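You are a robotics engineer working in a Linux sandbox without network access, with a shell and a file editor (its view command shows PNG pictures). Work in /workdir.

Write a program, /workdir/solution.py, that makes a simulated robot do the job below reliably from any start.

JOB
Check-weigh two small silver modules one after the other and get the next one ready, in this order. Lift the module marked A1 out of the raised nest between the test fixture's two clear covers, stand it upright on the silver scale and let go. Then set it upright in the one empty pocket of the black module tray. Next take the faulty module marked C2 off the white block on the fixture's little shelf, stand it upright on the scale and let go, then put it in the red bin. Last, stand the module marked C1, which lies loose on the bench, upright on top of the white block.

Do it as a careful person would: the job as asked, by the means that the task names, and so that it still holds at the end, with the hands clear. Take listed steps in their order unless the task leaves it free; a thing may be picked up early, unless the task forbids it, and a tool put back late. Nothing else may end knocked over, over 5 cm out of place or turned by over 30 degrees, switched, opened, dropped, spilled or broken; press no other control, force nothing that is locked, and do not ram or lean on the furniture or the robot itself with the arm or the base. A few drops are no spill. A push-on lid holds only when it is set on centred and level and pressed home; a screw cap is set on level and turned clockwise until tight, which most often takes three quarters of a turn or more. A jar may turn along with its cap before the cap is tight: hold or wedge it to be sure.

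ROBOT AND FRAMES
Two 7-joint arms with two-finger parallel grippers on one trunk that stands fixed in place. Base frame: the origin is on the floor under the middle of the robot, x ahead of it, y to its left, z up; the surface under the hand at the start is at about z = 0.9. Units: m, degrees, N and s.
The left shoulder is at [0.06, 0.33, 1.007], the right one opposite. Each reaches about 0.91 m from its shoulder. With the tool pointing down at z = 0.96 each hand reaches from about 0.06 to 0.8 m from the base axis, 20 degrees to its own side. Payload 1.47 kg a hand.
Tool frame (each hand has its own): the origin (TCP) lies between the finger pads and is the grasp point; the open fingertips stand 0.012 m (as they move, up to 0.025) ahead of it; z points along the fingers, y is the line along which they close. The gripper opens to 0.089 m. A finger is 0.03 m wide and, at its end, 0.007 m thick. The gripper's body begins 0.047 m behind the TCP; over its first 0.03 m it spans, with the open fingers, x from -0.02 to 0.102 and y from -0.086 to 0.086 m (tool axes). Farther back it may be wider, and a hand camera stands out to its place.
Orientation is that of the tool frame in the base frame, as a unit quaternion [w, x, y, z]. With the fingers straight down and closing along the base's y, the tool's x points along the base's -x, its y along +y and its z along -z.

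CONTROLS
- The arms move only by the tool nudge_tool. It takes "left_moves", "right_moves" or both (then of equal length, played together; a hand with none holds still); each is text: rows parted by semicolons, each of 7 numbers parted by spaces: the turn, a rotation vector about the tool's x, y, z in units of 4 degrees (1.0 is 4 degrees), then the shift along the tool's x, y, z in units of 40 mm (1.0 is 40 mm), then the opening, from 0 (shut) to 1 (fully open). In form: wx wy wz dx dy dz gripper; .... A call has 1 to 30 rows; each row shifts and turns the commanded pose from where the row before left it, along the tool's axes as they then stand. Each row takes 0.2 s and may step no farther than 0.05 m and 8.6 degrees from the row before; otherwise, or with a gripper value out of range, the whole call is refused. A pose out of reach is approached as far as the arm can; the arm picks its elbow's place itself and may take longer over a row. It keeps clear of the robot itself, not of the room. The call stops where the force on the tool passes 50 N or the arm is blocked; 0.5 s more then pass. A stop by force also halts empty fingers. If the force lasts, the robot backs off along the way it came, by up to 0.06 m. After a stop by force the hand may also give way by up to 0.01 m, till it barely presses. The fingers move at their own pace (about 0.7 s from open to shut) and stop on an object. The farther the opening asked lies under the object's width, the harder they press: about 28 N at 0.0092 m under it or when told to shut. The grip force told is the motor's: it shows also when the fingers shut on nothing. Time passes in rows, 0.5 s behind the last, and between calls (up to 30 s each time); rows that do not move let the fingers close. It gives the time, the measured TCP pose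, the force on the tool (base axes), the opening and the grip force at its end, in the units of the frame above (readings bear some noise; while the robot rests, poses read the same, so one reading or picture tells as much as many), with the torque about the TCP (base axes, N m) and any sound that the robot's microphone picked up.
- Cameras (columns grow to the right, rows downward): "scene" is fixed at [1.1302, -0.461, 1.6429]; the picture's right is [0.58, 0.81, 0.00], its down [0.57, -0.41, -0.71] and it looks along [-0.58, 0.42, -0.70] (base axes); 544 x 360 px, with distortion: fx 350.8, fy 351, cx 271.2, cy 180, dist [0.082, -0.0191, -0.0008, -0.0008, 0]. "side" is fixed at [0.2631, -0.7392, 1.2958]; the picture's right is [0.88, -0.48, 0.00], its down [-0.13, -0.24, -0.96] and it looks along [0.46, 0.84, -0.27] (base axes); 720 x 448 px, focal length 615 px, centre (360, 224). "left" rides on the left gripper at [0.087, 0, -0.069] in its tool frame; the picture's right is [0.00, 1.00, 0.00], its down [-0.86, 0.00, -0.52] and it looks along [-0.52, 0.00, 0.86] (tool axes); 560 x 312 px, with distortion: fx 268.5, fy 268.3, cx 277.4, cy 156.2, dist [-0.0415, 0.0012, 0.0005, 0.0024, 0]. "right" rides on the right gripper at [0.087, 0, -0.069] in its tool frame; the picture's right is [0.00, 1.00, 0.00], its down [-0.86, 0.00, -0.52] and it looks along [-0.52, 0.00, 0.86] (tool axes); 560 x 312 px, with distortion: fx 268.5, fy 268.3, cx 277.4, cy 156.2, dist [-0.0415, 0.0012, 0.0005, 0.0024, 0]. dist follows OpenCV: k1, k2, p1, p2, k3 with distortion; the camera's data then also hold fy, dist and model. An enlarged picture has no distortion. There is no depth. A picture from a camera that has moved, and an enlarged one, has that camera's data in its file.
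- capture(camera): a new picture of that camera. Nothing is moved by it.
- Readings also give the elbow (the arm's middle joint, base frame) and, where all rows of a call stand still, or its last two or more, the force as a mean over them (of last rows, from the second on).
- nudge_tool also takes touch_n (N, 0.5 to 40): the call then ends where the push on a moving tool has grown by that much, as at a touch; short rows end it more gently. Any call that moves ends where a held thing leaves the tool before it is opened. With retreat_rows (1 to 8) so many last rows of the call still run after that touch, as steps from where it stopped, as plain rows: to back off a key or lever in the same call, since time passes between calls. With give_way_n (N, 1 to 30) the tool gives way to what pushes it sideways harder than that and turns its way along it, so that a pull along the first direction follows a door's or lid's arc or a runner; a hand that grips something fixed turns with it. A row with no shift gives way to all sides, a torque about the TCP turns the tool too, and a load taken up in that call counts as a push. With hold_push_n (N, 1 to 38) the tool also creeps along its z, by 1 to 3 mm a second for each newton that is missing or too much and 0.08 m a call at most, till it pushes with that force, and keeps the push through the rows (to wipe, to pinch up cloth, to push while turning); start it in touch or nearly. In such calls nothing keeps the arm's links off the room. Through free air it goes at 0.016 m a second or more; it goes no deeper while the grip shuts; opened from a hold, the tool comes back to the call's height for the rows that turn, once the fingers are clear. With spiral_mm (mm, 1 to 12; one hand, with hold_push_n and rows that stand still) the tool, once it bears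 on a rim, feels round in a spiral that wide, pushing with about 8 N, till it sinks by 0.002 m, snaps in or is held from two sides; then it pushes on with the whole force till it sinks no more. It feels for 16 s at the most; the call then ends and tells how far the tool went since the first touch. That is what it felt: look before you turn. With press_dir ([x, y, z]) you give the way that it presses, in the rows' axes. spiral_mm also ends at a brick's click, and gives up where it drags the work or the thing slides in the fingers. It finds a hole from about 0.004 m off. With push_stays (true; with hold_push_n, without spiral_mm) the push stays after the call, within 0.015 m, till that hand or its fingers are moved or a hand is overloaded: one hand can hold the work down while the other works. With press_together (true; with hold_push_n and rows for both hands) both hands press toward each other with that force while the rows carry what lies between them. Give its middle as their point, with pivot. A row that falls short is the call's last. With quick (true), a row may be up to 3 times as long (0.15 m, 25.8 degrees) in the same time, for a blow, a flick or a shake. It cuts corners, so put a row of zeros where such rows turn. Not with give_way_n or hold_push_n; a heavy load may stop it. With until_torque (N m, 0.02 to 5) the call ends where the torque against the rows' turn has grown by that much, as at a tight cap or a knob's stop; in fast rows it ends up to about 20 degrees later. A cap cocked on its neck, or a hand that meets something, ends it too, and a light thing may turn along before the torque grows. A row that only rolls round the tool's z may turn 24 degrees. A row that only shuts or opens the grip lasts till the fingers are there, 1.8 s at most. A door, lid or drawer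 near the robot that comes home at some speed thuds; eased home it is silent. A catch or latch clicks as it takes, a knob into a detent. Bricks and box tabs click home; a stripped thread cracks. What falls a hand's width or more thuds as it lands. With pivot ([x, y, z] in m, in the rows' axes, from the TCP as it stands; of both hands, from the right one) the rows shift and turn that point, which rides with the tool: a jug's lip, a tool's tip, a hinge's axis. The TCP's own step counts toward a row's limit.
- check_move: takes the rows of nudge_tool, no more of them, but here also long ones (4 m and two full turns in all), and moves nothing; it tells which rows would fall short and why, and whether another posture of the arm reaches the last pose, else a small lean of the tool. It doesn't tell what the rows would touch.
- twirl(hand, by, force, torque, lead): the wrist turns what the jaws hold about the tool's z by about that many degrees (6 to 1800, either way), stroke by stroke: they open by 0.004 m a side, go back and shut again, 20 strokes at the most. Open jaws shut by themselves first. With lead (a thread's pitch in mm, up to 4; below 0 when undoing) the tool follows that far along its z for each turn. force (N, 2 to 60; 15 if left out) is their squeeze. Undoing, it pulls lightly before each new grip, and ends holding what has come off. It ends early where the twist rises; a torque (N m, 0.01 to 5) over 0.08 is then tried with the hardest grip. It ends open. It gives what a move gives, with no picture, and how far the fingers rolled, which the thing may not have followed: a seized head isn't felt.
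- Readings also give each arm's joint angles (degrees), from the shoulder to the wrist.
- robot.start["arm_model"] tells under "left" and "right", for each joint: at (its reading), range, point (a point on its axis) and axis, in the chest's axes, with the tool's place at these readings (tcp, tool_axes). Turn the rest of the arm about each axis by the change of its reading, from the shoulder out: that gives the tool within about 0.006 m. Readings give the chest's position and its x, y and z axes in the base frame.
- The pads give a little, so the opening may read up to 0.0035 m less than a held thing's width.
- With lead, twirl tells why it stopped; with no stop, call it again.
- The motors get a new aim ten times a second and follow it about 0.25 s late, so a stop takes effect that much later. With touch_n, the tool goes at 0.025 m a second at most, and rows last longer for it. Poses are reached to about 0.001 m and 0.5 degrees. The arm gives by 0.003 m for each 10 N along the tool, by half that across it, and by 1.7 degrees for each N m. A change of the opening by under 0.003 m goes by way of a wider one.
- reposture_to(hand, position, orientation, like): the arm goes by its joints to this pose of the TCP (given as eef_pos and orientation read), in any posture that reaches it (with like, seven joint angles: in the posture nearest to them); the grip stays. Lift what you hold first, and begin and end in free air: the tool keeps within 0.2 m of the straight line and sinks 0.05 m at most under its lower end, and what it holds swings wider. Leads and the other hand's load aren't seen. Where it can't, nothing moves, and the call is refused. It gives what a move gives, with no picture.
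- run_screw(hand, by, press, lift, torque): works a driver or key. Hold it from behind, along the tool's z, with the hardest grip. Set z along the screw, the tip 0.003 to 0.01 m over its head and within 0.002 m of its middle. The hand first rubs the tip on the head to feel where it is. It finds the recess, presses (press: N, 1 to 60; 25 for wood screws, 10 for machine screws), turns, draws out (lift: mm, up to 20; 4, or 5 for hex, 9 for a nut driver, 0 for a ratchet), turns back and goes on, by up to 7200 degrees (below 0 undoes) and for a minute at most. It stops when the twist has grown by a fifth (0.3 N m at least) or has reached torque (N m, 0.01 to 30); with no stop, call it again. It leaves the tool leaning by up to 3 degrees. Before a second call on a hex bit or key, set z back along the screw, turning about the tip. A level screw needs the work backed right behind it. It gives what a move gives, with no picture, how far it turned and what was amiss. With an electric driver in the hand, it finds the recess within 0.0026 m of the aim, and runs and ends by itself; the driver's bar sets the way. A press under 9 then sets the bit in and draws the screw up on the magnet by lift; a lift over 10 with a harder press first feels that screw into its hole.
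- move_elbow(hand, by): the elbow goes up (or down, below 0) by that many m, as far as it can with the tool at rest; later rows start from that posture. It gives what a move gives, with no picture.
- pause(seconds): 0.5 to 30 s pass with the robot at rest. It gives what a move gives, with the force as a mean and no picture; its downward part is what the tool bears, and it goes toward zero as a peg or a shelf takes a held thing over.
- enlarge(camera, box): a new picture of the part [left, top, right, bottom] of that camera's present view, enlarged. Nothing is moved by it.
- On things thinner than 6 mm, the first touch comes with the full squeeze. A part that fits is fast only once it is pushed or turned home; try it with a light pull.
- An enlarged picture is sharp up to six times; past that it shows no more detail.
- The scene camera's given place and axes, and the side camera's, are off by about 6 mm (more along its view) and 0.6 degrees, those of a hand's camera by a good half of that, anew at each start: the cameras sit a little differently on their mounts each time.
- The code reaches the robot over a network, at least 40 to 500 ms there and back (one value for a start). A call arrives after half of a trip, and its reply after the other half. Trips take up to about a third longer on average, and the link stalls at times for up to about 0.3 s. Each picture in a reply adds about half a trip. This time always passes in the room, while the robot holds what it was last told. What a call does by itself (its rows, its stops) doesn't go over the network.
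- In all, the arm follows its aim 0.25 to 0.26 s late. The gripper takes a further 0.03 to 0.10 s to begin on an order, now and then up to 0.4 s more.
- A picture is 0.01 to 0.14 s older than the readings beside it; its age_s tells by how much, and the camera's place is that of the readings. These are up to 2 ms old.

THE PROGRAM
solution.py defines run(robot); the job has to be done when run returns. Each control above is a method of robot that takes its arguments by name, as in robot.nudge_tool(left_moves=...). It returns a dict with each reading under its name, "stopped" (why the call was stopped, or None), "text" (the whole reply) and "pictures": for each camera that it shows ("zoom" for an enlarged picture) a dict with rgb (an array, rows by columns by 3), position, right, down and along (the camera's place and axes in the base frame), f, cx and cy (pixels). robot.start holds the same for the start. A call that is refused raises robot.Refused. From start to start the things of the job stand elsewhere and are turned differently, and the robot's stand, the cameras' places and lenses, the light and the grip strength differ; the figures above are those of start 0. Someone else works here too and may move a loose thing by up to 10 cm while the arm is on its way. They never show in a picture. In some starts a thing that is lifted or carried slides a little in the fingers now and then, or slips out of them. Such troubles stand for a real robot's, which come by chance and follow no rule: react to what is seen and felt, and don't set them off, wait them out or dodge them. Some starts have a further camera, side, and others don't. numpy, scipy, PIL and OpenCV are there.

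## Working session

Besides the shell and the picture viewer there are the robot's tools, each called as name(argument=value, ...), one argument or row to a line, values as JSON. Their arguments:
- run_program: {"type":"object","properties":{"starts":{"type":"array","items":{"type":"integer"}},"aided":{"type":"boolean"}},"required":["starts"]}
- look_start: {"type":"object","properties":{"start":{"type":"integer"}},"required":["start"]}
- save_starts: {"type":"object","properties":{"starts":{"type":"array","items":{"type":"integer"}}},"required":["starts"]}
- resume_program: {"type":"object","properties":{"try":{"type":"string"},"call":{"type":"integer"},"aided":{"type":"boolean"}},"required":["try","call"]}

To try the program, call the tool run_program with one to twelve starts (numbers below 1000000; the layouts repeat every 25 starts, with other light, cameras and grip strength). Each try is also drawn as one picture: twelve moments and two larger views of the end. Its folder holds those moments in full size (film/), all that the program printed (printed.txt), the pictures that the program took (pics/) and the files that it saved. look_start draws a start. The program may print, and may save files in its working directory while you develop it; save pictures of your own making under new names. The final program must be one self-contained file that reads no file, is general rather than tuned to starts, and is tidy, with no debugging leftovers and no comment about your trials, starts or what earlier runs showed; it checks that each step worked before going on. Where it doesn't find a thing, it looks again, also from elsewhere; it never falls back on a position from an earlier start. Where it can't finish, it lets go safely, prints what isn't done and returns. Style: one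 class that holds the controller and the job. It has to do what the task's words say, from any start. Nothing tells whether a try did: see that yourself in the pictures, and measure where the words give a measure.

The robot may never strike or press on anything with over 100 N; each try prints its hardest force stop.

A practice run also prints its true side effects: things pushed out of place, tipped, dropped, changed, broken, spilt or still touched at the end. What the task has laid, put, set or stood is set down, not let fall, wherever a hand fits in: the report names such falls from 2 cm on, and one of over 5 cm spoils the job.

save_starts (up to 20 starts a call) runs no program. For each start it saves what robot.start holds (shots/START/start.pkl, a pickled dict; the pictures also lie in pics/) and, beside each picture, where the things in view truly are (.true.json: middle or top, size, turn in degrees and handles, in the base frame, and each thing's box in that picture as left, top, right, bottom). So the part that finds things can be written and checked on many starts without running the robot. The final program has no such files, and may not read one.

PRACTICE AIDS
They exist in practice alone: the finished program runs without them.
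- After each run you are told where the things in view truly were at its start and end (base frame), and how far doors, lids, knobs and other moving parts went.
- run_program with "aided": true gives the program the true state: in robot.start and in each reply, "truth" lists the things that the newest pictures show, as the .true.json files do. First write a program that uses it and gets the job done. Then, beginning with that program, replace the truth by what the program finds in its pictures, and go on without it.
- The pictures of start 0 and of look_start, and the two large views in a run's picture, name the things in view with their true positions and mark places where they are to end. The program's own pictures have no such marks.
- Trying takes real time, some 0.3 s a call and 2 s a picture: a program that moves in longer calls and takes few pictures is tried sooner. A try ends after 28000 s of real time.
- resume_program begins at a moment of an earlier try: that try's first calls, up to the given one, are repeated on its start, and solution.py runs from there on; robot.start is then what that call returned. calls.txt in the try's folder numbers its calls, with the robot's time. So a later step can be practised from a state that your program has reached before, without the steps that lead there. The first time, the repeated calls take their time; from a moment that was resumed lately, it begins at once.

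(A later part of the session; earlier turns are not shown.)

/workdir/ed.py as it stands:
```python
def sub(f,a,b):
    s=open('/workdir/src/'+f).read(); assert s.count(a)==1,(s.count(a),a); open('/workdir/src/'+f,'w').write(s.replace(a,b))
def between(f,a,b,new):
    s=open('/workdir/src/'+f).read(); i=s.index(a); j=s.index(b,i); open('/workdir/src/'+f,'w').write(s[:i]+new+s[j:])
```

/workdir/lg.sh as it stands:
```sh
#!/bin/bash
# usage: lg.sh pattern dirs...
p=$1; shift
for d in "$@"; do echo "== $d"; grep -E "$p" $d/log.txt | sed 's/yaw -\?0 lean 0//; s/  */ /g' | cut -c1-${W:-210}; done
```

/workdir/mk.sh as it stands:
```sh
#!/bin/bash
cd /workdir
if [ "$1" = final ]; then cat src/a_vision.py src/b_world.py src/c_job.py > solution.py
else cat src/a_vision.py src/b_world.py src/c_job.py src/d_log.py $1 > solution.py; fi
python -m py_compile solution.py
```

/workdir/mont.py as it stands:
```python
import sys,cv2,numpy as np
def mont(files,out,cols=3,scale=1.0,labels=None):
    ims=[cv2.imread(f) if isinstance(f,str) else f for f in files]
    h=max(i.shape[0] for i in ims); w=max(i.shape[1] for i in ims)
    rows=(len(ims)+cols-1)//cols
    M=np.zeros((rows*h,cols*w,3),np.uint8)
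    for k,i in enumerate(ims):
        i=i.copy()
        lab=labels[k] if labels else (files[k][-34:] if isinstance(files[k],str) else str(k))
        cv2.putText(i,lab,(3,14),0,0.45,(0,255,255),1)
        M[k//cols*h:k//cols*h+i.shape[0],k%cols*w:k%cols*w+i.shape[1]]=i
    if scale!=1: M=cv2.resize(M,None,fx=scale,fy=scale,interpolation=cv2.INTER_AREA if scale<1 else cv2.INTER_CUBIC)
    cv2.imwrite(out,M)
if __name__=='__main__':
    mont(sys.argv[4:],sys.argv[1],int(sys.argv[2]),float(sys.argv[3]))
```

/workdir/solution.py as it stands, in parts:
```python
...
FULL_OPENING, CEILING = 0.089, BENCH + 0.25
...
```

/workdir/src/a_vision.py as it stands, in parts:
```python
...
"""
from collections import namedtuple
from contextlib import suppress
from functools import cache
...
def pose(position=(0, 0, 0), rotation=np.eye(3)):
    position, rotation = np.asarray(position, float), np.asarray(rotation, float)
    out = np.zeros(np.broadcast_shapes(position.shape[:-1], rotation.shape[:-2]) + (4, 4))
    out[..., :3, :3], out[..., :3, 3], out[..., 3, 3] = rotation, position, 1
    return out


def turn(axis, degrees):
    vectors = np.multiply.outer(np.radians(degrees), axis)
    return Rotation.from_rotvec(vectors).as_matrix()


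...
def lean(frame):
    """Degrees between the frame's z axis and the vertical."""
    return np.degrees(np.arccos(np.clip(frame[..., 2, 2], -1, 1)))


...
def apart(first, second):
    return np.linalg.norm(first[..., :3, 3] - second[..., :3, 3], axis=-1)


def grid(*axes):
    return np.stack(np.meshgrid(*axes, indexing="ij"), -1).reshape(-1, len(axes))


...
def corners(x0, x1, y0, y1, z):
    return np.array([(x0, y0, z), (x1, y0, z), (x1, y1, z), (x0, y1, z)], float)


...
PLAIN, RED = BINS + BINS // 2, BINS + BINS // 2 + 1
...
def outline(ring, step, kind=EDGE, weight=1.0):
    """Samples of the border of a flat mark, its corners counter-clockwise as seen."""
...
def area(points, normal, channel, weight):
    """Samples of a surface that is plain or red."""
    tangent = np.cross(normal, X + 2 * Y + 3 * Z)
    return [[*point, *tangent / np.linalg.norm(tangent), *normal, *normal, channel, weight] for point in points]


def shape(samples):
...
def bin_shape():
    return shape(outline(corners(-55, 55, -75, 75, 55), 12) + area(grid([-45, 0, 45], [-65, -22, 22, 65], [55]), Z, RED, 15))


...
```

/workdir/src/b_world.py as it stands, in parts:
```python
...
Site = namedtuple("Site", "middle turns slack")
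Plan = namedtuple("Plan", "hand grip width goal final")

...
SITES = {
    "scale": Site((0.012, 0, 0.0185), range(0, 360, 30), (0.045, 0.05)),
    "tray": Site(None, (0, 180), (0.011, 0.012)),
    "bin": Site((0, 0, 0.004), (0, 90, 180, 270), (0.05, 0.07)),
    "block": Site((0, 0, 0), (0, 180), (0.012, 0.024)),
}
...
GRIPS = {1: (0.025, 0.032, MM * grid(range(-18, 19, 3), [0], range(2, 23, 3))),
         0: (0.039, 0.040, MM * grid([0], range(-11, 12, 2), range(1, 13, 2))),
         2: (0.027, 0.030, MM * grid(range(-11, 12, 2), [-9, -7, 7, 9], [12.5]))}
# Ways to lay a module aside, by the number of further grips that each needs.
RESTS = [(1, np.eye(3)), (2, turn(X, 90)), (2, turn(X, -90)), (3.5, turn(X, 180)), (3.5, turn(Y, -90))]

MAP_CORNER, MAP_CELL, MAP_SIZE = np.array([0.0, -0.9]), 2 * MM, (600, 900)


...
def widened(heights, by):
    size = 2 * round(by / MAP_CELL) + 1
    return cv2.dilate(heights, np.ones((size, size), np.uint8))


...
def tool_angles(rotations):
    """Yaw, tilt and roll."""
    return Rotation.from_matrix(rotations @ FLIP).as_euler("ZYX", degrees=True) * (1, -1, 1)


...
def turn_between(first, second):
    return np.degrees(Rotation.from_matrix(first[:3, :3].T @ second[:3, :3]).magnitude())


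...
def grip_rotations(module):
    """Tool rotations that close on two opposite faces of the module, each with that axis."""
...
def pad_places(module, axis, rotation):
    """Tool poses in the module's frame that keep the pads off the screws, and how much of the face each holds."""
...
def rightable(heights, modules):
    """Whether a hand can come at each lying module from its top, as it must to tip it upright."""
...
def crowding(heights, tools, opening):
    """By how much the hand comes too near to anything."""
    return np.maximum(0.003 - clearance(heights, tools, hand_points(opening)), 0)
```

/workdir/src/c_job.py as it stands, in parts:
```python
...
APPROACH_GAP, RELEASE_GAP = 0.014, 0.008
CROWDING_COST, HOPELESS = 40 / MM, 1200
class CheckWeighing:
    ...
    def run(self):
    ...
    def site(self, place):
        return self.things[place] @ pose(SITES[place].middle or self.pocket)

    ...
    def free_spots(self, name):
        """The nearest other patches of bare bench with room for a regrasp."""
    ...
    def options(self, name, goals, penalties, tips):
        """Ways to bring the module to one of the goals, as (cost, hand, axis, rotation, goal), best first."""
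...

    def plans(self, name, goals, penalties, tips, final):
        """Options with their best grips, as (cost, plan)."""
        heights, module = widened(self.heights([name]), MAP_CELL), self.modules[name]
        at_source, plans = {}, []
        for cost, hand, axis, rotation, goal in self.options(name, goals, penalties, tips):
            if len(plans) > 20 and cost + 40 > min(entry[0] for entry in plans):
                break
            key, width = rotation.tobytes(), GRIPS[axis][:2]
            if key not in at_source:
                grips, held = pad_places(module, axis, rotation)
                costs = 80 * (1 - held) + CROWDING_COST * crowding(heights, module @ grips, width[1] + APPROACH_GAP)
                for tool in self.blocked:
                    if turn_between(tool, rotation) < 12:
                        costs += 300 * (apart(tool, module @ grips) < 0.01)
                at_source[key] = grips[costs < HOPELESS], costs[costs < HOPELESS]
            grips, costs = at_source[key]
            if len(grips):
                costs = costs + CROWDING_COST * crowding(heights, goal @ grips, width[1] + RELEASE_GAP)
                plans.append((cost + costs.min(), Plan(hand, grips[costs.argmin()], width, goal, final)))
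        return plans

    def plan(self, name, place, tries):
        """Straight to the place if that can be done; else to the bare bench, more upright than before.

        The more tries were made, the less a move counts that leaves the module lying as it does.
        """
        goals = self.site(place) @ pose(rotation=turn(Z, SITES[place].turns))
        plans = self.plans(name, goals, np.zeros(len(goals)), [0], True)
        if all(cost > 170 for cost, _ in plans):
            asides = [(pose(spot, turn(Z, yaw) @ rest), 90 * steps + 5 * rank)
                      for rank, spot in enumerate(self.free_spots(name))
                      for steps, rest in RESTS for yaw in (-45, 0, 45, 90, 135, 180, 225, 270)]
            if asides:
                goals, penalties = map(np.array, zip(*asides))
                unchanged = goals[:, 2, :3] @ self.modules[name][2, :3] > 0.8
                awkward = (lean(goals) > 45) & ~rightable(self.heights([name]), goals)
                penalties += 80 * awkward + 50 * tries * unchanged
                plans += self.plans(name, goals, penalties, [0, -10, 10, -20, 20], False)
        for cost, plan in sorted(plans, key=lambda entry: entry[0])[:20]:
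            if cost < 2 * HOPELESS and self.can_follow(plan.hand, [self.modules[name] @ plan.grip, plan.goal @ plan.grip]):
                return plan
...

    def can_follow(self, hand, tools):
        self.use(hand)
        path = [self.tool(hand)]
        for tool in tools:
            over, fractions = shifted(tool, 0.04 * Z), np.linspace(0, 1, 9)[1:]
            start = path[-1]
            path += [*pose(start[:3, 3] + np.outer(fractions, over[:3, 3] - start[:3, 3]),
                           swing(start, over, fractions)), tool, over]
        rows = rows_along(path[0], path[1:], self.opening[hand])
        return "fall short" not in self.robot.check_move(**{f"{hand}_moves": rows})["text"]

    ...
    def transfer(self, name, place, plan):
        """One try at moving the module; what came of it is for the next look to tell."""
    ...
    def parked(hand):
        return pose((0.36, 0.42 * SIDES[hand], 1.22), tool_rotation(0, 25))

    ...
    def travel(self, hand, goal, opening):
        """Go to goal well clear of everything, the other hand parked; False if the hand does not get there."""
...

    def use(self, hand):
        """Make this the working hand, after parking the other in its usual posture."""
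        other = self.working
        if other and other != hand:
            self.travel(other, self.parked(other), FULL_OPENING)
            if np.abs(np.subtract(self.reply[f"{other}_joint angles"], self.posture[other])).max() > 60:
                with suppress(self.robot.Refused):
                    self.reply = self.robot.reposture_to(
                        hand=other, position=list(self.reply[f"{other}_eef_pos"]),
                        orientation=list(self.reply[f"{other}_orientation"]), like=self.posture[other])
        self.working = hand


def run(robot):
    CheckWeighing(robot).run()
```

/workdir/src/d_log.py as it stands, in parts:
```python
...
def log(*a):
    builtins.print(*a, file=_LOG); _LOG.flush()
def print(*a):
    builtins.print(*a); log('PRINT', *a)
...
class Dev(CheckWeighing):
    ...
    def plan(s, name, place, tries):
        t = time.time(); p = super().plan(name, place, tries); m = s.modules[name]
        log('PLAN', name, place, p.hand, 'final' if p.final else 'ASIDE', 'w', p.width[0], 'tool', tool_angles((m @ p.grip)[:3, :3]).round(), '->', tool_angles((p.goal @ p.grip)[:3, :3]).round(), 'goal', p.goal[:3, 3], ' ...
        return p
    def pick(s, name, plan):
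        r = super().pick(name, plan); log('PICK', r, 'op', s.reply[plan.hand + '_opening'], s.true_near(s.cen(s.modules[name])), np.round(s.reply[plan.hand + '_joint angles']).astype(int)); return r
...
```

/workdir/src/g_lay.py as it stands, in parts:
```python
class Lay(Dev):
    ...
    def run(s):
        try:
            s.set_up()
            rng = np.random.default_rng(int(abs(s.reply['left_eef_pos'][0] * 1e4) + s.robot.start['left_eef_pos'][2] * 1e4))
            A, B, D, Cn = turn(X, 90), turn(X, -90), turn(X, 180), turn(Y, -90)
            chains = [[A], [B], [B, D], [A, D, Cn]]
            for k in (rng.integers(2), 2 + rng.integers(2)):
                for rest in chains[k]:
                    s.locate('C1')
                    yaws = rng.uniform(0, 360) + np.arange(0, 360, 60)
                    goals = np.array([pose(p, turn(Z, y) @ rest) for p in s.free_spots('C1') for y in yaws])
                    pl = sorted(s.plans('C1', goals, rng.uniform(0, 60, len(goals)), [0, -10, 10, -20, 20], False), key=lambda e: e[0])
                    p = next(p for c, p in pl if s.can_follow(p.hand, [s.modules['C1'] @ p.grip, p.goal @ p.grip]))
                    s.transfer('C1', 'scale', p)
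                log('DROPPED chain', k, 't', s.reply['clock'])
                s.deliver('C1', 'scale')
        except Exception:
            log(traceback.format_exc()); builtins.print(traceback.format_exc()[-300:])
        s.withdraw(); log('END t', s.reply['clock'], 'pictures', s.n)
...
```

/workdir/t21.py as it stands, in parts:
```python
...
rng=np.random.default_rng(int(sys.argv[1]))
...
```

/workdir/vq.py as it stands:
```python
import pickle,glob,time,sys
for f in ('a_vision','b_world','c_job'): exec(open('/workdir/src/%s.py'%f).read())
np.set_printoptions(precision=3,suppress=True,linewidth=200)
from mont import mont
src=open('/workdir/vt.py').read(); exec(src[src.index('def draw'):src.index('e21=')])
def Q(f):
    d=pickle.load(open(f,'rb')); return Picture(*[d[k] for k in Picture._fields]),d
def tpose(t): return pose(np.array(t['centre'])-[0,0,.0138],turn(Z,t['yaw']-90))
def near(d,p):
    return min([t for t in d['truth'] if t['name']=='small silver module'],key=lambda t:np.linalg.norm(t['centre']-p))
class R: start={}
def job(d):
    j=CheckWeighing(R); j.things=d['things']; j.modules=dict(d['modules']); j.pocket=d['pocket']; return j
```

```bash
cd /workdir && cp -r src src_019 && cat > t31.py <<'E'
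from vq import *
for R,n in ((np.eye(3),'up'),(turn(X,90),'side'),(turn(X,180),'down'),(turn(Y,-90),'conn')):
    M=pose((0.5,0,0.9),R); o={}
    for axis,rot in grip_rotations(M):
        g,h=pad_places(M,axis,rot)
        if len(h): o.setdefault(axis,[]).append(h.max())
    print(n,{k:(round(min(v),2),round(max(v),2)) for k,v in o.items()})
E
python t31.py; cat ed.py; W=150 ./lg.sh 'PLAN' runs/017_start25 runs/017_start48
```

```text
up {1: (np.float64(0.21), np.float64(0.69)), 0: (np.float64(1.0), np.float64(1.0))}
side {0: (np.float64(1.0), np.float64(1.0)), 2: (np.float64(0.96), np.float64(1.0))}
down {1: (np.float64(0.49), np.float64(0.69)), 0: (np.float64(1.0), np.float64(1.0))}
conn {1: (np.float64(0.21), np.float64(0.66)), 2: (np.float64(0.96), np.float64(1.0))}
def sub(f,a,b):
    s=open('/workdir/src/'+f).read(); assert s.count(a)==1,(s.count(a),a); open('/workdir/src/'+f,'w').write(s.replace(a,b))
def between(f,a,b,new):
    s=open('/workdir/src/'+f).read(); i=s.index(a); j=s.index(b,i); open('/workdir/src/'+f,'w').write(s[:i]+new+s[j:])
== runs/017_start25
PLAN A1 scale right final w 0.025 tool [ 1. 45. -0.] -> [-0. 46. -0.] goal [ 0.581 -0.049 0.918] lean 0 tips [[-5.1, 0.0, 9.1], [15.9, 0.0, 30.5]] 24.
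PLAN A1 tray left final w 0.025 tool [-0. 5. -0.] -> [-0. 5. 0.] goal [0.709 0.118 0.904] lean 0 tips [[-25.4, -0.0, 10.5], [4.5, 0.0, 13.1]] 2.9s
PLAN C2 scale right final w 0.025 tool [ 0. 15. -0.] -> [-0. 15. 0.] goal [ 0.581 -0.05 0.918] lean 0 tips [[-22.5, -0.0, 3.6], [6.5, 0.0, 11.3]] 2.4s
PLAN C2 bin left final w 0.025 tool [-0. -0. 0.] -> [-1. -0. 0.] goal [0.422 0.348 0.904] lean 0 tips [[-25.5, 0.0, 3.7], [4.5, -0.0, 3.7]] 2.4s
PLAN C1 block right final w 0.025 tool [-8. 15. 0.] -> [-0. 15. 0.] goal [ 0.699 -0.079 0.973] lean 0 tips [[-22.5, -0.0, 3.6], [6.5, 0.0, 11.3]] 4.0s
== runs/017_start48
PLAN A1 scale right final w 0.025 tool [ 0. 30. -0.] -> [-0. 30. -0.] goal [ 0.535 -0.048 0.918] lean 0 tips [[-13.3, 0.0, 8.5], [12.7, -0.0, 23.5]] 3
PLAN A1 tray left final w 0.025 tool [-0. -0. 0.] -> [-0. -0. 0.] goal [0.663 0.119 0.904] lean 0 tips [[-25.5, -0.0, 10.7], [4.5, 0.0, 10.7]] 3.0s
PLAN C2 scale right final w 0.025 tool [ 0. 10. 0.] -> [ 0. 10. -0.] goal [ 0.535 -0.048 0.918] lean 0 tips [[-22.8, -0.0, 3.6], [6.7, 0.0, 8.8]] 7.1s
PLAN C2 scale right ASIDE w 0.039 tool [82. 60. -2.] -> [ -0. -29. 0.] goal [ 0.48 -0.209 0.916] lean 90 tips [[-0.0, 2.0, 21.7], [0.0, -12.7, -4.4]] 
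PLAN C2 scale right ASIDE w 0.039 tool [ 7. 45. -10.] -> [-45. -26. -0.] goal [ 0.44 -0.269 0.904] lean 20 tips [[0.0, -6.2, 14.9], [-0.0, 14.6, -6.8]
PLAN C2 scale right final w 0.025 tool [40. 10. 0.] -> [-1. 10. -0.] goal [ 0.534 -0.05 0.918] lean 0 tips [[2.9, 0.0, 3.1], [-26.6, -0.0, 8.3]] 2.5s
PLAN C2 bin left final w 0.025 tool [-0. 10. 0.] -> [-35. 10. -0.] goal [0.443 0.28 0.904] lean 0 tips [[2.9, -0.0, 3.1], [-26.6, -0.0, 8.3]] 3.2s
PLAN C1 block right final w 0.025 tool [-1. 10. 0.] -> [ 0. 10. 0.] goal [ 0.65 -0.079 0.973] lean 0 tips [[-22.8, 0.0, 3.6], [6.7, -0.0, 8.8]] 3.4s
```

```bash
cd /workdir && python - <<'E'
from ed import *
sub('a_vision.py','from collections import namedtuple\n','from bisect import insort\nfrom collections import namedtuple\n')
sub('b_world.py','Plan = namedtuple("Plan", "hand grip width goal final")','Plan = namedtuple("Plan", "cost hand grip width goal final")')
between('c_job.py','    def plans(self, name, goals','    def can_follow(self','''    def plans(self, name, goals, penalties, tips, final):
        """The options with their best grips, the cheapest first."""
        heights, module = widened(self.heights([name]), MAP_CELL), self.modules[name]
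        at_source, waiting = {}, []
        for cost, hand, axis, rotation, goal in self.options(name, goals, penalties, tips):
            while len(waiting) > 20 and cost + 40 > waiting[0].cost:
                yield waiting.pop(0)
            key, width = rotation.tobytes(), GRIPS[axis][:2]
            if key not in at_source:
                grips, held = pad_places(module, axis, rotation)
                costs = 80 * (1 - held) + CROWDING_COST * crowding(heights, module @ grips, width[1] + APPROACH_GAP)
                for tool in self.blocked:
                    if turn_between(tool, rotation) < 12:
                        costs += 300 * (apart(tool, module @ grips) < 0.01)
                at_source[key] = grips[costs < HOPELESS], costs[costs < HOPELESS]
            grips, costs = at_source[key]
            if len(grips):
                costs = cost + costs + CROWDING_COST * crowding(heights, goal @ grips, width[1] + RELEASE_GAP)
                insort(waiting, Plan(costs.min(), hand, grips[costs.argmin()], width, goal, final),
                       key=lambda plan: plan.cost)
        yield from waiting

    def first_feasible(self, name, plans, limit):
        """The first plan that the arm can follow, if it costs less than limit; like plans are checked once."""
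        failed = set()
        for plan in plans:
            if plan.cost >= limit:
                break
            tools = np.array([self.modules[name], plan.goal]) @ plan.grip
            kind = (plan.hand, *np.round(tool_angles(tools[:, :3, :3]) / 15).flat)
            if kind not in failed and self.can_follow(plan.hand, tools):
                return plan
            failed.add(kind)
        return None

    def plan(self, name, place, tries):
        """Straight to the place if that can be done; else to the bare bench, more upright than before.

        The more tries were made, the less a move counts that leaves the module lying as it does.
        """
        goals = self.site(place) @ pose(rotation=turn(Z, SITES[place].turns))
        plan = self.first_feasible(name, self.plans(name, goals, np.zeros(len(goals)), [0], True), 2 * HOPELESS)
        if plan and plan.cost < 170:
            return plan
        asides = [(pose(spot, turn(Z, yaw) @ rest), 90 * steps + 5 * rank)
                  for rank, spot in enumerate(self.free_spots(name))
                  for steps, rest in RESTS for yaw in range(-45, 315, 45)]
        if asides:
            goals, penalties = map(np.array, zip(*asides))
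            unchanged = goals[:, 2, :3] @ self.modules[name][2, :3] > 0.8
            awkward = (lean(goals) > 45) & ~rightable(self.heights([name]), goals)
            plans = self.plans(name, goals, penalties + 80 * awkward + 50 * tries * unchanged, TIPS, False)
            plan = self.first_feasible(name, plans, plan.cost if plan else 2 * HOPELESS) or plan
        if not plan:
            raise RuntimeError(f"{name} lies where it cannot be gripped")
        return plan

''')
sub('b_world.py','''(3.5, turn(X, 180)), (3.5, turn(Y, -90))]
''','''(3.5, turn(X, 180)), (3.5, turn(Y, -90))]
# How far it may lean when it is let go there.
TIPS = (0, -10, 10, -20, 20)
''')
s=open('src/g_lay.py').read()
a=s.index("                    pl = sorted"); b=s.index("                    s.transfer('C1', 'scale', p)")
s=s[:a]+"                    p = s.first_feasible('C1', s.plans('C1', goals, rng.uniform(0, 60, len(goals)), TIPS, False), 2000)\n                    if not p: log('DROPPED no plan'); break\n"+s[b:]
open('src/g_lay.py','w').write(s)
s=open('src/d_log.py').read()
s=s.replace("    def pick(s, name, plan):","""    def can_follow(s, hand, tools):
        r = super().can_follow(hand, tools)
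        if not r: log('  NOFOLLOW', hand, tool_angles(np.array(tools)[:, :3, :3]).round().tolist())
        return r
    def pick(s, name, plan):""").replace("log('PLAN', name, place, p.hand,","log('PLAN', name, place, p.hand, '%.0f' % p.cost,")
open('src/d_log.py','w').write(s)
E
./mk.sh src/g_lay.py && python t21.py 1 runs/017_start25 2>&1 | tail -8
```

```text
start25 sideA [0.6 0.2] l39 -15>57 up | l25 -0>-0 DONE
start25 sideB [0.57 0.13] l39 -25>57 DONE
start25 conn [ 0.61 -0.33] r27 60>-30 sideB | r39 -25>57 DONE
start25 rear [ 0.57 -0.23] r25 -30>60 DONE
start25 slope [0.59 0.21] r27 37>-25 sideB | l39 60>-22 DONE
start25 down [ 0.53 -0.25] r39 60>-30 sideA | l39 60>-22 DONE
```

run_program(
  starts=[33,44,29],
  aided=true,
)

```text
start 33: the program ran to its end; ended at 412 s after 217 calls; force stops 0; side effects: none; picture: runs/020_start33/film.png
truly, at the start (base frame, m): small silver module middle [0.848, -0.229, 0.96], turned 90.0 degrees; bench scale pan top [0.51, -0.05, 0.918], turned -90.0 degrees; corner tray pocket top [0.632, 0.117, 0.904], turned -90.0 degrees; small silver module middle [0.649, -0.08, 0.987], turned 90.0 degrees; red reject bin top [0.434, 0.204, 0.902], turned -134.0 degrees; small silver module middle [0.572, -0.229, 0.914], turned -38.0 degrees; white setting block middle [0.649, -0.08, 0.964], turned 90.0 degrees; red reject bin middle [0.434, 0.204, 0.927], turned -134.0 degrees; bench scale tare button middle [0.406, -0.105, 0.919], slid to -0.0 (shut 0.0, open 0.002); bench scale middle [0.492, -0.05, 0.909], turned -90.0 degrees; small silver module middle [0.632, 0.173, 0.918], turned -88.0 degrees; small silver module middle [0.632, 0.228, 0.918], turned -90.0 degrees; small silver module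 middle [0.632, 0.283, 0.918], turned -92.0 degrees; black module tray middle [0.662, 0.2, 0.906], turned -90.0 degrees; small silver module middle [0.692, 0.118, 0.918], turned -87.0 degrees; small silver module middle [0.692, 0.173, 0.918], turned -89.0 degrees
truly, at the end (base frame, m): small silver module middle [0.848, -0.229, 0.96], turned 90.0 degrees; bench scale pan top [0.51, -0.05, 0.918], turned -90.0 degrees; corner tray pocket top [0.632, 0.117, 0.904], turned -90.0 degrees; small silver module middle [0.649, -0.08, 0.987], turned 90.0 degrees; red reject bin top [0.434, 0.204, 0.902], turned -134.0 degrees; small silver module middle [0.504, -0.05, 0.932], turned 90.0 degrees; white setting block middle [0.649, -0.08, 0.964], turned 90.0 degrees; red reject bin middle [0.434, 0.204, 0.927], turned -134.0 degrees; small silver module middle [0.632, 0.283, 0.918], turned -92.0 degrees; bench scale tare button middle [0.406, -0.105, 0.919], slid to -0.0 (shut 0.0, open 0.002)
truly, parts that move: bench scale tare button slides from 0 (shut) to 2 (open) mm: -0 at the start, -0 to -0 on the way, -0 at the end; insulation test cover turns from 0 (shut) to 100 (open) degrees: -0 at the start, -0 to -0 on the way, -0 at the end; right clamp lever turns from 0 (shut) to 59 (open) degrees: -0 at the start, -0 to -0 on the way, -0 at the end; right clamp bar turns from -3 (shut) to 90 (open) degrees: -1 at the start, -1 to -1 on the way, -1 at the end; programming cover turns from 0 (shut) to 100 (open) degrees: -0 at the start, -0 to -0 on the way, -0 at the end; test probe slides from 0 (shut) to 12 (open) mm: -0 at the start, -0 to -0 on the way, -0 at the end; red emergency stop slides from 0 (shut) to 8 (open) mm: 0 at the start, 0 to 0 on the way, 0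 at the end; white reset key slides from 0 (shut) to 4 (open) mm: -0 at the start, -0 to -0 on the way, -0 at the end
The module slipped out of the fingers.
C1 rests at the scale.
The module slipped out of the fingers.
C1 rests at the scale.

start 44: the program ran to its end; ended at 661 s after 374 calls; force stops 0; side effects: none; picture: runs/020_start44/film.png
truly, at the start (base frame, m): small silver module middle [0.898, -0.229, 0.96], turned 90.0 degrees; bench scale pan top [0.567, -0.05, 0.918], turned -90.0 degrees; corner tray pocket top [0.689, 0.117, 0.904], turned -90.0 degrees; small silver module middle [0.699, -0.08, 0.987], turned 90.0 degrees; red reject bin top [0.491, 0.193, 0.902], turned -134.0 degrees; small silver module middle [0.586, -0.215, 0.914], turned 175.0 degrees; white setting block middle [0.699, -0.08, 0.964], turned 90.0 degrees; red reject bin middle [0.491, 0.193, 0.927], turned -134.0 degrees; bench scale tare button middle [0.463, -0.105, 0.919], slid to -0.0 (shut 0.0, open 0.002); bench scale middle [0.549, -0.05, 0.909], turned -90.0 degrees; small silver module middle [0.689, 0.173, 0.918], turned -88.0 degrees; small silver module middle [0.689, 0.228, 0.918], turned -90.0 degrees; small silver module middle [0.689, 0.283, 0.918], turned -92.0 degrees
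truly, at the end (base frame, m): small silver module middle [0.898, -0.229, 0.96], turned 90.0 degrees; bench scale pan top [0.567, -0.05, 0.918], turned -90.0 degrees; corner tray pocket top [0.689, 0.117, 0.904], turned -90.0 degrees; small silver module middle [0.699, -0.08, 0.987], turned 90.0 degrees; red reject bin top [0.491, 0.193, 0.902], turned -134.0 degrees; small silver module middle [0.56, -0.048, 0.932], turned 178.0 degrees; white setting block middle [0.699, -0.08, 0.964], turned 90.0 degrees; red reject bin middle [0.491, 0.193, 0.927], turned -134.0 degrees; bench scale tare button middle [0.463, -0.105, 0.919], slid to -0.0 (shut 0.0, open 0.002)
truly, parts that move: bench scale tare button slides from 0 (shut) to 2 (open) mm: -0 at the start, -0 to -0 on the way, -0 at the end; right clamp lever turns from 0 (shut) to 59 (open) degrees: -0 at the start, -0 to -0 on the way, -0 at the end; insulation test cover turns from 0 (shut) to 100 (open) degrees: -0 at the start, -0 to -0 on the way, -0 at the end; right clamp bar turns from -3 (shut) to 90 (open) degrees: -1 at the start, -1 to -1 on the way, -1 at the end; programming cover turns from 0 (shut) to 100 (open) degrees: -0 at the start, -0 to -0 on the way, -0 at the end; red emergency stop slides from 0 (shut) to 8 (open) mm: 0 at the start, 0 to 0 on the way, 0 at the end; white reset key slides from 0 (shut) to 4 (open) mm: -0 at the start, -0 to -0 on the way, -0 at the end; test probe slides from 0 (shut) to 12 (open) mm: -0 at the start, -0 to -0 on the way, -0 at the end
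C1 rests at the scale.
C1 was not where the hand came down; looking again.
C1 was not where the hand came down; looking again.
C1 rests at the scale.

start 29: the program ran to its end; ended at 556 s after 271 calls; force stops 0; side effects: none; picture: runs/020_start29/film.png
truly, at the start (base frame, m): small silver module middle [0.848, -0.279, 0.96], turned 90.0 degrees; bench scale pan top [0.523, -0.1, 0.918], turned -90.0 degrees; corner tray pocket top [0.645, 0.067, 0.904], turned -90.0 degrees; small silver module middle [0.649, -0.13, 0.987], turned 90.0 degrees; red reject bin top [0.434, 0.315, 0.902], turned 22.0 degrees; small silver module middle [0.555, -0.27, 0.914], turned 90.0 degrees; white setting block middle [0.649, -0.13, 0.964], turned 90.0 degrees; red reject bin middle [0.434, 0.315, 0.927], turned 22.0 degrees; bench scale middle [0.505, -0.1, 0.909], turned -90.0 degrees; small silver module middle [0.645, 0.123, 0.918], turned -88.0 degrees; small silver module middle [0.645, 0.178, 0.918], turned -90.0 degrees; bench scale tare button middle [0.419, -0.155, 0.919], slid to -0.0 (shut 0.0, open 0.002); small silver module middle [0.645, 0.233, 0.918], turned -92.0 degrees; black module tray middle [0.675, 0.15, 0.906], turned -90.0 degrees; small silver module middle [0.705, 0.123, 0.918], turned -89.0 degrees; small silver module middle [0.705, 0.178, 0.918], turned -91.0 degrees
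truly, at the end (base frame, m): small silver module middle [0.848, -0.279, 0.96], turned 90.0 degrees; bench scale pan top [0.523, -0.1, 0.918], turned -90.0 degrees; corner tray pocket top [0.645, 0.067, 0.904], turned -90.0 degrees; small silver module middle [0.649, -0.13, 0.987], turned 90.0 degrees; red reject bin top [0.434, 0.315, 0.902], turned 22.0 degrees; small silver module middle [0.518, -0.1, 0.932], turned -90.0 degrees; white setting block middle [0.649, -0.13, 0.964], turned 90.0 degrees; red reject bin middle [0.434, 0.315, 0.927], turned 22.0 degrees; bench scale tare button middle [0.419, -0.155, 0.919], slid to -0.0 (shut 0.0, open 0.002); green circuit board middle [0.661, 0.531, 0.91], turned 93.0 degrees
truly, parts that move: bench scale tare button slides from 0 (shut) to 2 (open) mm: -0 at the start, -0 to -0 on the way, -0 at the end; right clamp lever turns from 0 (shut) to 59 (open) degrees: -0 at the start, -0 to -0 on the way, -0 at the end; insulation test cover turns from 0 (shut) to 100 (open) degrees: -0 at the start, -0 to -0 on the way, -0 at the end; right clamp bar turns from -3 (shut) to 90 (open) degrees: -1 at the start, -1 to -1 on the way, -1 at the end; test probe slides from 0 (shut) to 12 (open) mm: -0 at the start, -0 to -0 on the way, -0 at the end; red emergency stop slides from 0 (shut) to 8 (open) mm: 0 at the start, 0 to 0 on the way, 0 at the end; white reset key slides from 0 (shut) to 4 (open) mm: -0 at the start, -0 to -0 on the way, -0 at the end; yellow insulation key slides from 0 (shut) to 4 (open) mm: -0 at the start, -0 to -0 on the way, -0 at the end
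C1 rests at the scale.
C1 rests at the scale.
```

```bash
cd /workdir && W=175 ./lg.sh 'LOCATED|PLAN|DROPPED|MOVE|NOFOLLOW|PICK False|PRINT' runs/020_start33 runs/020_start44 runs/020_start29
```

```text
== runs/020_start33
LOCATED C1 [ 0.573 -0.228 0.914] yaw -128 lean 0 true [0.572, -0.229, 0.914] yaw -128 tilt 0 err [ 0.6 0.5 -0.2] t 55.7
LOCATED C1 [ 0.573 -0.228 0.914] yaw -127 lean 0 true [0.572, -0.229, 0.914] yaw -128 tilt 0 err [ 0.7 0.7 -0.2] t 75.4
 MOVE carry right err [-1.5 0.1 -0.1] at [ 0.505 -0.328 0.966] ('stopped in row 28 (right hand): the held thing left the tool; the commanded pose is now the measured one', arr
PRINT The module slipped out of the fingers.
DROPPED chain 0 t 105.9
LOCATED C1 [ 0.538 -0.273 0.917] yaw 154 lean 119 true [0.537, -0.274, 0.918] yaw -26 tilt 118 err [ 0.9 0.8 -1.3] t 155.7
PLAN C1 scale right 283 ASIDE w 0.027 tool [24. 49. 48.] -> [ -0. -30. -0.] goal [ 0.52 -0.328 0.916] lean 90 tips [[0.0, -6.0, 12.5], [-26.0, 8.8, 12.5]] 15.0s
LOCATED C1 [ 0.525 -0.342 0.914] yaw 179 lean 90 true [0.524, -0.343, 0.915] yaw 89 tilt 90 err [ 0.8 0.6 -0.7] t 260.9
PLAN C1 scale right 186 final w 0.039 tool [-95. -30. -8.] -> [ 0. 60. -0.] goal [ 0.504 -0.049 0.918] lean 0 tips [[-0.0, -7.8, 1.4], [0.0, 7.2, 27.4]] 9.6s
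LOCATED C1 [ 0.505 -0.05 0.932] yaw -89 lean 0 true [0.504, -0.051, 0.932] yaw -89 tilt 0 err [1. 0.7 0.3] t 318.1
PRINT C1 rests at the scale.
LOCATED C1 [ 0.505 -0.05 0.932] yaw -89 lean 0 true [0.504, -0.051, 0.932] yaw -89 tilt 0 err [1. 0.9 0.3] t 325.8
 MOVE carry right err [ 7. 15.8 4.6] at [ 0.439 -0.217 0.967] ('stopped in row 17 (right hand): the held thing left the tool; the commanded pose is now the measured one', arra
PRINT The module slipped out of the fingers.
LOCATED C1 [ 0.442 -0.166 0.914] yaw -73 lean 0 true [0.442, -0.167, 0.914] yaw -72 tilt 0 err [-0. 0.7 -0.2] t 355.7
DROPPED no plan
DROPPED chain 3 t 355.7
LOCATED C1 [ 0.442 -0.166 0.914] yaw -72 lean 0 true [0.442, -0.167, 0.914] yaw -72 tilt 0 err [-0. 0.7 -0.2] t 366.6
PLAN C1 scale right 81 final w 0.025 tool [-72. 50. -0.] -> [ 1. 50. -0.] goal [ 0.505 -0.049 0.918] lean 0 tips [[-6.1, -0.0, 3.9], [13.1, -0.0, 26.9]] 5.3s
LOCATED C1 [ 0.505 -0.049 0.932] yaw 1 lean 0 true [0.504, -0.05, 0.932] yaw 0 tilt 0 err [0.5 0.7 0.3] t 406.4
PRINT C1 rests at the scale.
== runs/020_start44
LOCATED C1 [ 0.586 -0.214 0.914] yaw 85 lean 0 true [0.586, -0.215, 0.914] yaw 85 tilt 0 err [-0. 0.9 -0.2] t 54.4
LOCATED C1 [ 0.586 -0.214 0.914] yaw 85 lean 0 true [0.586, -0.215, 0.914] yaw 85 tilt 0 err [-0.1 1.1 -0.2] t 72.4
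DROPPED chain 0 t 97.8
LOCATED C1 [ 0.455 -0.218 0.913] yaw 116 lean 90 true [0.455, -0.219, 0.915] yaw -154 tilt 90 err [ 0.2 0.9 -1.8] t 140.2
PLAN C1 scale right 205 ASIDE w 0.039 tool [ 28. -10. 7.] -> [-45. 60. -0.] goal [ 0.44 -0.286 0.904] lean 20 tips [[-0.0, -0.5, -1.3], [0.0, -5.6, 28.3]] 14.5s
LOCATED C1 [ 0.439 -0.285 0.914] yaw 45 lean 0 true [0.439, -0.286, 0.914] yaw 44 tilt 0 err [ 0.2 0.9 -0.2] t 194.8
PLAN C1 scale right 51 final w 0.025 tool [45. -0. 0.] -> [ 1. -0. 0.] goal [ 0.56 -0.048 0.918] lean 0 tips [[-25.5, -0.0, 3.7], [4.5, 0.0, 3.7]] 1.2s
LOCATED C1 [ 0.561 -0.046 0.932] yaw 1 lean 0 true [0.561, -0.047, 0.932] yaw 1 tilt 0 err [-0.3 1.4 0.3] t 224.1
PRINT C1 rests at the scale.
LOCATED C1 [ 0.561 -0.046 0.932] yaw 1 lean 0 true [0.561, -0.047, 0.932] yaw 1 tilt 0 err [-0.1 1.4 0.3] t 230.1
 MOVE travel right err [-147.7 -2.2 -1.2] at [ 0.534 -0.161 1.225] (None, array([ 29, 33, -13, 25, 176, -93, -161]), []) F [0.5, -1.1, -0.7] t 265.6
 MOVE travel right err [-145.7 -2.3 -1.7] at [ 0.536 -0.161 1.224] (None, array([ 29, 34, -13, 23, 176, -94, -161]), []) F [0.7, -0.5, -0.6] t 266.7
 MOVE travel right err [-145.1 -1.9 -2.7] at [ 0.536 -0.16 1.223] (None, array([ 30, 32, -13, 27, 176, -92, -161]), []) F [0.4, 0.1, 0.2] t 267.7
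 MOVE settle right err [-144.1 -2.4 -2.8] at [ 0.537 -0.161 1.223] (None, array([ 29, 33, -13, 25, 176, -92, -161]), []) F [0.6, -0.2, 0.8] t 268.5
LOCATED C1 [ 0.522 -0.228 0.914] yaw -77 lean 91 true [0.522, -0.229, 0.915] yaw 12 tilt 90 err [-0.3 1.4 -1.5] t 298.2
PRINT C1 was not where the hand came down; looking again.
PICK False op 0.0538 true [0.522, -0.229, 0.915] yaw 12 tilt 90 err [-1.7 0.1 -1.5] [ 0 20 18 90 -11 92 9]
LOCATED C1 [ 0.522 -0.227 0.914] yaw -77 lean 90 true [0.522, -0.229, 0.915] yaw 12 tilt 90 err [-0.2 1.7 -1.4] t 359.8
DROPPED chain 3 t 405.4
LOCATED C1 [ 0.546 -0.31 0.919] yaw -50 lean 90 true [0.547, -0.312, 0.92] yaw 20 tilt 90 err [-1.1 1.6 -1.4] t 448.9
PLAN C1 scale right 261 ASIDE w 0.027 tool [-69. 60. -0.] -> [ -0. -29. -0.] goal [ 0.5 -0.326 0.916] lean 90 tips [[-15.4, 3.2, 12.5], [10.7, -11.6, 12.5]] 20.6s
LOCATED C1 [ 0.504 -0.339 0.914] yaw 1 lean 90 true [0.504, -0.34, 0.915] yaw -269 tilt 90 err [-0.2 0.6 -1.3] t 533.1
PLAN C1 scale right 183 final w 0.039 tool [-85. -30. 7.] -> [ 0. 60. 0.] goal [ 0.56 -0.048 0.918] lean 0 tips [[-0.0, 7.8, 1.4], [0.0, -7.2, 27.4]] 16.0s
PRINT C1 was not where the hand came down; looking again.
PICK False op 0.054 true [0.504, -0.34, 0.915] yaw -269 tilt 90 err [ 1.4 1.4 -1.3] [-94 -9 73 121 40 74 50]
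LOCATED C1 [ 0.504 -0.339 0.914] yaw 1 lean 90 true [0.504, -0.34, 0.915] yaw -269 tilt 90 err [-0.1 0.6 -1.2] t 605.7
PLAN C1 scale right 180 final w 0.039 tool [-85. -30. 8.] -> [ 0. 60. -0.] goal [ 0.56 -0.048 0.918] lean 0 tips [[0.0, 7.0, 2.7], [-0.0, -7.9, 28.7]] 10.9s
LOCATED C1 [ 0.56 -0.047 0.932] yaw 88 lean 0 true [0.56, -0.048, 0.932] yaw 88 tilt 0 err [-0.3 0.6 0.3] t 656.1
PRINT C1 rests at the scale.
== runs/020_start29
LOCATED C1 [ 0.556 -0.27 0.914] true [0.555, -0.27, 0.914] yaw 0 tilt 0 err [ 0.8 -0. -0.2] t 59.5
LOCATED C1 [ 0.556 -0.27 0.914] true [0.555, -0.27, 0.914] yaw 0 tilt 0 err [ 0.7 -0. -0.2] t 81.0
DROPPED chain 1 t 116.0
LOCATED C1 [ 0.494 -0.292 0.915] yaw -137 lean 88 true [0.492, -0.291, 0.915] yaw -226 tilt 90 err [ 2.1 -0.9 -0.4] t 138.7
PLAN C1 scale right 165 final w 0.039 tool [-51. -30. -8.] -> [-0. 58. -0.] goal [ 0.518 -0.1 0.918] lean 0 tips [[-0.0, -8.1, 1.6], [0.0, 7.6, 27.2]] 15.3s
PICK False op 0.0538 true [0.545, -0.253, 0.915] yaw -223 tilt 90 err [-50.9 -38.9 -0.4] [ 26 20 -36 94 23 99 35]
LOCATED C1 [ 0.546 -0.253 0.915] yaw -133 lean 88 true [0.545, -0.253, 0.915] yaw -223 tilt 90 err [ 1.4 -0.5 -0.4] t 223.8
PLAN C1 scale right 166 final w 0.039 tool [-47. -30. -9.] -> [-0. 58. -0.] goal [ 0.518 -0.1 0.918] lean 0 tips [[-0.0, -8.2, 1.7], [0.0, 7.8, 27.1]] 10.0s
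LOCATED C1 [ 0.518 -0.1 0.932] yaw -90 lean 0 true [0.517, -0.1, 0.932] yaw -90 tilt 0 err [0.7 0.3 0.3] t 282.5
PRINT C1 rests at the scale.
LOCATED C1 [ 0.518 -0.1 0.932] yaw -90 lean 0 true [0.517, -0.1, 0.932] yaw -90 tilt 0 err [0.6 0.5 0.3] t 291.6
LOCATED C1 [ 0.473 -0.254 0.915] yaw -78 lean 88 true [0.472, -0.254, 0.915] yaw -167 tilt 90 err [ 1.4 0. -0.4] t 371.6
 NOFOLLOW left [[25.0, 59.0, -15.0], [120.0, -22.0, 0.0]]
 NOFOLLOW left [[23.0, 54.0, -13.0], [120.0, -27.0, 0.0]]
 NOFOLLOW left [[21.0, 49.0, -12.0], [120.0, -22.0, 0.0]]
 NOFOLLOW left [[20.0, 45.0, -11.0], [120.0, -27.0, 0.0]]
DROPPED no plan
DROPPED chain 2 t 394.1
LOCATED C1 [ 0.473 -0.254 0.914] yaw -78 lean 88 true [0.472, -0.254, 0.915] yaw -167 tilt 90 err [ 1.2 0.1 -0.8] t 448.4
PLAN C1 scale right 202 ASIDE w 0.039 tool [ 11. -10. -7.] -> [-45. 58. -0.] goal [ 0.44 -0.319 0.904] lean 20 tips [[0.0, -0.0, -1.3], [-0.0, 6.1, 28.1]] 15.6s
LOCATED C1 [ 0.442 -0.32 0.914] yaw -134 lean 0 true [0.441, -0.32, 0.914] yaw -134 tilt 0 err [ 1. 0.3 -0.2] t 510.1
PLAN C1 scale right 48 final w 0.025 tool [46. 10. 0.] -> [ 0. 10. -0.] goal [ 0.518 -0.1 0.918] lean 0 tips [[2.9, -0.0, 3.1], [-26.6, 0.0, 8.3]] 1.5s
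LOCATED C1 [ 0.519 -0.1 0.932] yaw 180 lean 0 true [0.518, -0.1, 0.932] yaw -180 tilt 0 err [1.3 0.3 0.3] t 550.5
PRINT C1 rests at the scale.
```

```bash
cd /workdir && grep -B8 'PICK False' runs/020_start44/log.txt | cut -c1-200
```

```text
  fit fallen 0.321 [ 0.535 -0.224  0.914] yaw -78 lean 91 v4
  fit fallen 0.323 [ 0.535 -0.225  0.914] yaw -77 lean 91 v4
LOCATED C1 [ 0.522 -0.228  0.914] yaw -77 lean 91 true [0.522, -0.229, 0.915] yaw 12 tilt 90 err [-0.3  1.4 -1.5] t 298.2
  pic 72 right follow_pick
  fit follow<pick module 0.213 [ 0.534 -0.226  0.914] yaw -77 lean 91 v1 n207 0.0s
  pic 73 right follow_pick
  fit follow<pick module 0.148 [ 0.533 -0.226  0.914] yaw -77 lean 91 v1 n63 0.1s
PRINT C1 was not where the hand came down; looking again.
PICK False op 0.0538 true [0.522, -0.229, 0.915] yaw 12 tilt 90 err [-1.7  0.1 -1.5] [  0  20  18  90 -11  92   9]
--
  fit fallen 0.319 [ 0.503 -0.326  0.914] yaw 1 lean 90 v4
LOCATED C1 [ 0.504 -0.339  0.914] yaw 1 lean 90 true [0.504, -0.34, 0.915] yaw -269 tilt 90 err [-0.2  0.6 -1.3] t 533.1
PLAN C1 scale right 183 final w 0.039 tool [-85. -30.   7.] -> [ 0. 60.  0.] goal [ 0.56  -0.048  0.918] lean 0 tips [[-0.0, 7.8, 1.4], [0.0, -7.2, 27.4]] 16.0s
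  pic 121 right follow_pick
  fit follow<pick module 0.204 [ 0.505 -0.325  0.914] yaw 2 lean 90 v1 n207 0.0s
  pic 122 right follow_pick
  fit follow<pick module 0.150 [ 0.5   -0.324  0.914] yaw 13 lean 90 v1 n63 0.0s
PRINT C1 was not where the hand came down; looking again.
PICK False op 0.054 true [0.504, -0.34, 0.915] yaw -269 tilt 90 err [ 1.4  1.4 -1.3] [-94  -9  73 121  40  74  50]
```

```bash
cd /workdir && python - <<'E'
from ed import *
between('c_job.py','    def use(self, hand):','\n\ndef run(robot):','''    def use(self, hand):
        """Make this the working hand, after parking the other; an empty hand with a flipped wrist is parked too."""
        last, self.working = self.working, None
        if last and (last != hand or self.wrist_flipped(last) and not self.holding):
            self.park(last)
        self.working = hand

    def wrist_flipped(self, hand):
        return self.reply[f"{hand}_joint angles"][5] * self.posture[hand][5] < 0

    def park(self, hand):
        """Take the hand out of the way, and the arm back to its usual posture."""
        self.travel(hand, self.parked(hand), FULL_OPENING)
        if np.abs(np.subtract(self.reply[f"{hand}_joint angles"], self.posture[hand])).max() > 60:
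            with suppress(self.robot.Refused):
                self.reply = self.robot.reposture_to(
                    hand=hand, position=list(self.reply[f"{hand}_eef_pos"]),
                    orientation=list(self.reply[f"{hand}_orientation"]), like=self.posture[hand])
''')
E
sed -n 280,305p src/c_job.py; ./mk.sh final; awk 'length>120{print FILENAME": "FNR": "length}' solution.py; python -m pyflakes solution.py 2>&1 | head; grep -h "^PICK" runs/017_start*/log.txt runs/014_start*/log.txt runs/020*/log.txt | sed 's/.*\[\(.*\)\]$/\1/' | awk '{print $6}' | sort -n | uniq -c | awk '{printf "%s:%s ",$2,$1}'
```

```text
        """Where the line of sight through point comes down to a module's height."""
        eye = picture.camera[:3, 3]
        ray = eye + np.outer(np.linspace(0.5, 1.4, 300), point - eye)
        return ray[np.argmax(ray[:, 2] < height_at(self.heights(), ray) + 0.014)]

    def upright_fit(self, name, views, points, tolerance):
        points = np.column_stack([points[:, :2], height_at(self.heights(self.modules), points)])
        points = points[self.apart_from_others(name, points)]
        if not len(points):
            return Fit(None, 0)
        seeds = pose(points[:, None], turn(Z, np.arange(0, 360, 15))).reshape(-1, 4, 4)
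        return fit(MODULE, views, seeds, tolerance, LEVEL, 24)

    def inspect(self, name, spot):
        """The pose of a module near spot, from enlarged pictures; None if there is none."""
        views, hand = [], None
        for offset in ((0, 0, 0), (0, 0.1, 0), (-0.03, -0.15, -0.04), (-0.09, 0.13, -0.03)):
            try:
                hand, picture = self.look(spot, 0.26, offset, hand)
            except RuntimeError:
                continue
            views.append(view(self.enlarge(hand, picture, spot), spot, 0.065))
            if len(views) == 2:
                upright = self.upright_fit(name, views, spot + disc(0.021, 0.003), 0.002)
                if upright.score > SURE_UPRIGHT:
                    loose = fit(MODULE, views, upright.pose[None], 0.001, FREE)
solution.py: 189: 125
python3.13: No module named pyflakes
21:1 23:1 24:1 25:2 29:2 30:1 31:1 33:1 40:1 41:1 43:3 44:2 45:3 46:3 47:1 48:2 50:1 51:1 54:1 55:2 56:4 57:2 58:1 59:2 60:2 61:1 62:2 63:2 65:3 66:4 67:5 68:1 70:4 71:2 72:3 73:2 74:5 77:1 78:4 79:5 80:1 81:1 88:1 92:1 97:1 99:1 115:1 
```

```bash
cd /workdir && python - <<'E'
from ed import *
sub('a_vision.py','''    return shape(outline(corners(-55, 55, -75, 75, 55), 12) + area(grid([-45, 0, 45], [-65, -22, 22, 65], [55]), Z, RED, 15))''','''    return shape(outline(corners(-55, 55, -75, 75, 55), 12)
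                 + area(grid([-45, 0, 45], [-65, -22, 22, 65], [55]), Z, RED, 15))''')
E
./mk.sh final; awk 'length>120{print FILENAME": "FNR": "length}' solution.py; wc -l solution.py; cp solution.py sol_v1.py; python - <<'E'
import ast,re
s=open('/workdir/solution.py').read(); t=ast.parse(s)
names=[n.name for n in ast.walk(t) if isinstance(n,(ast.FunctionDef,ast.ClassDef))]
for n in t.body:
    if isinstance(n,ast.Assign):
        names+=[x.id for tt in n.targets for x in ast.walk(tt) if isinstance(x,ast.Name)]
print([n for n in names if len(re.findall(r'\b'+n+r'\b',s))<2])
print([a for a in set(re.findall(r'self\.(\w+)',s)) if len(re.findall(r'\b'+a+r'\b',s))<2])
E
```

```text
1270 solution.py
['__init__']
[]
```

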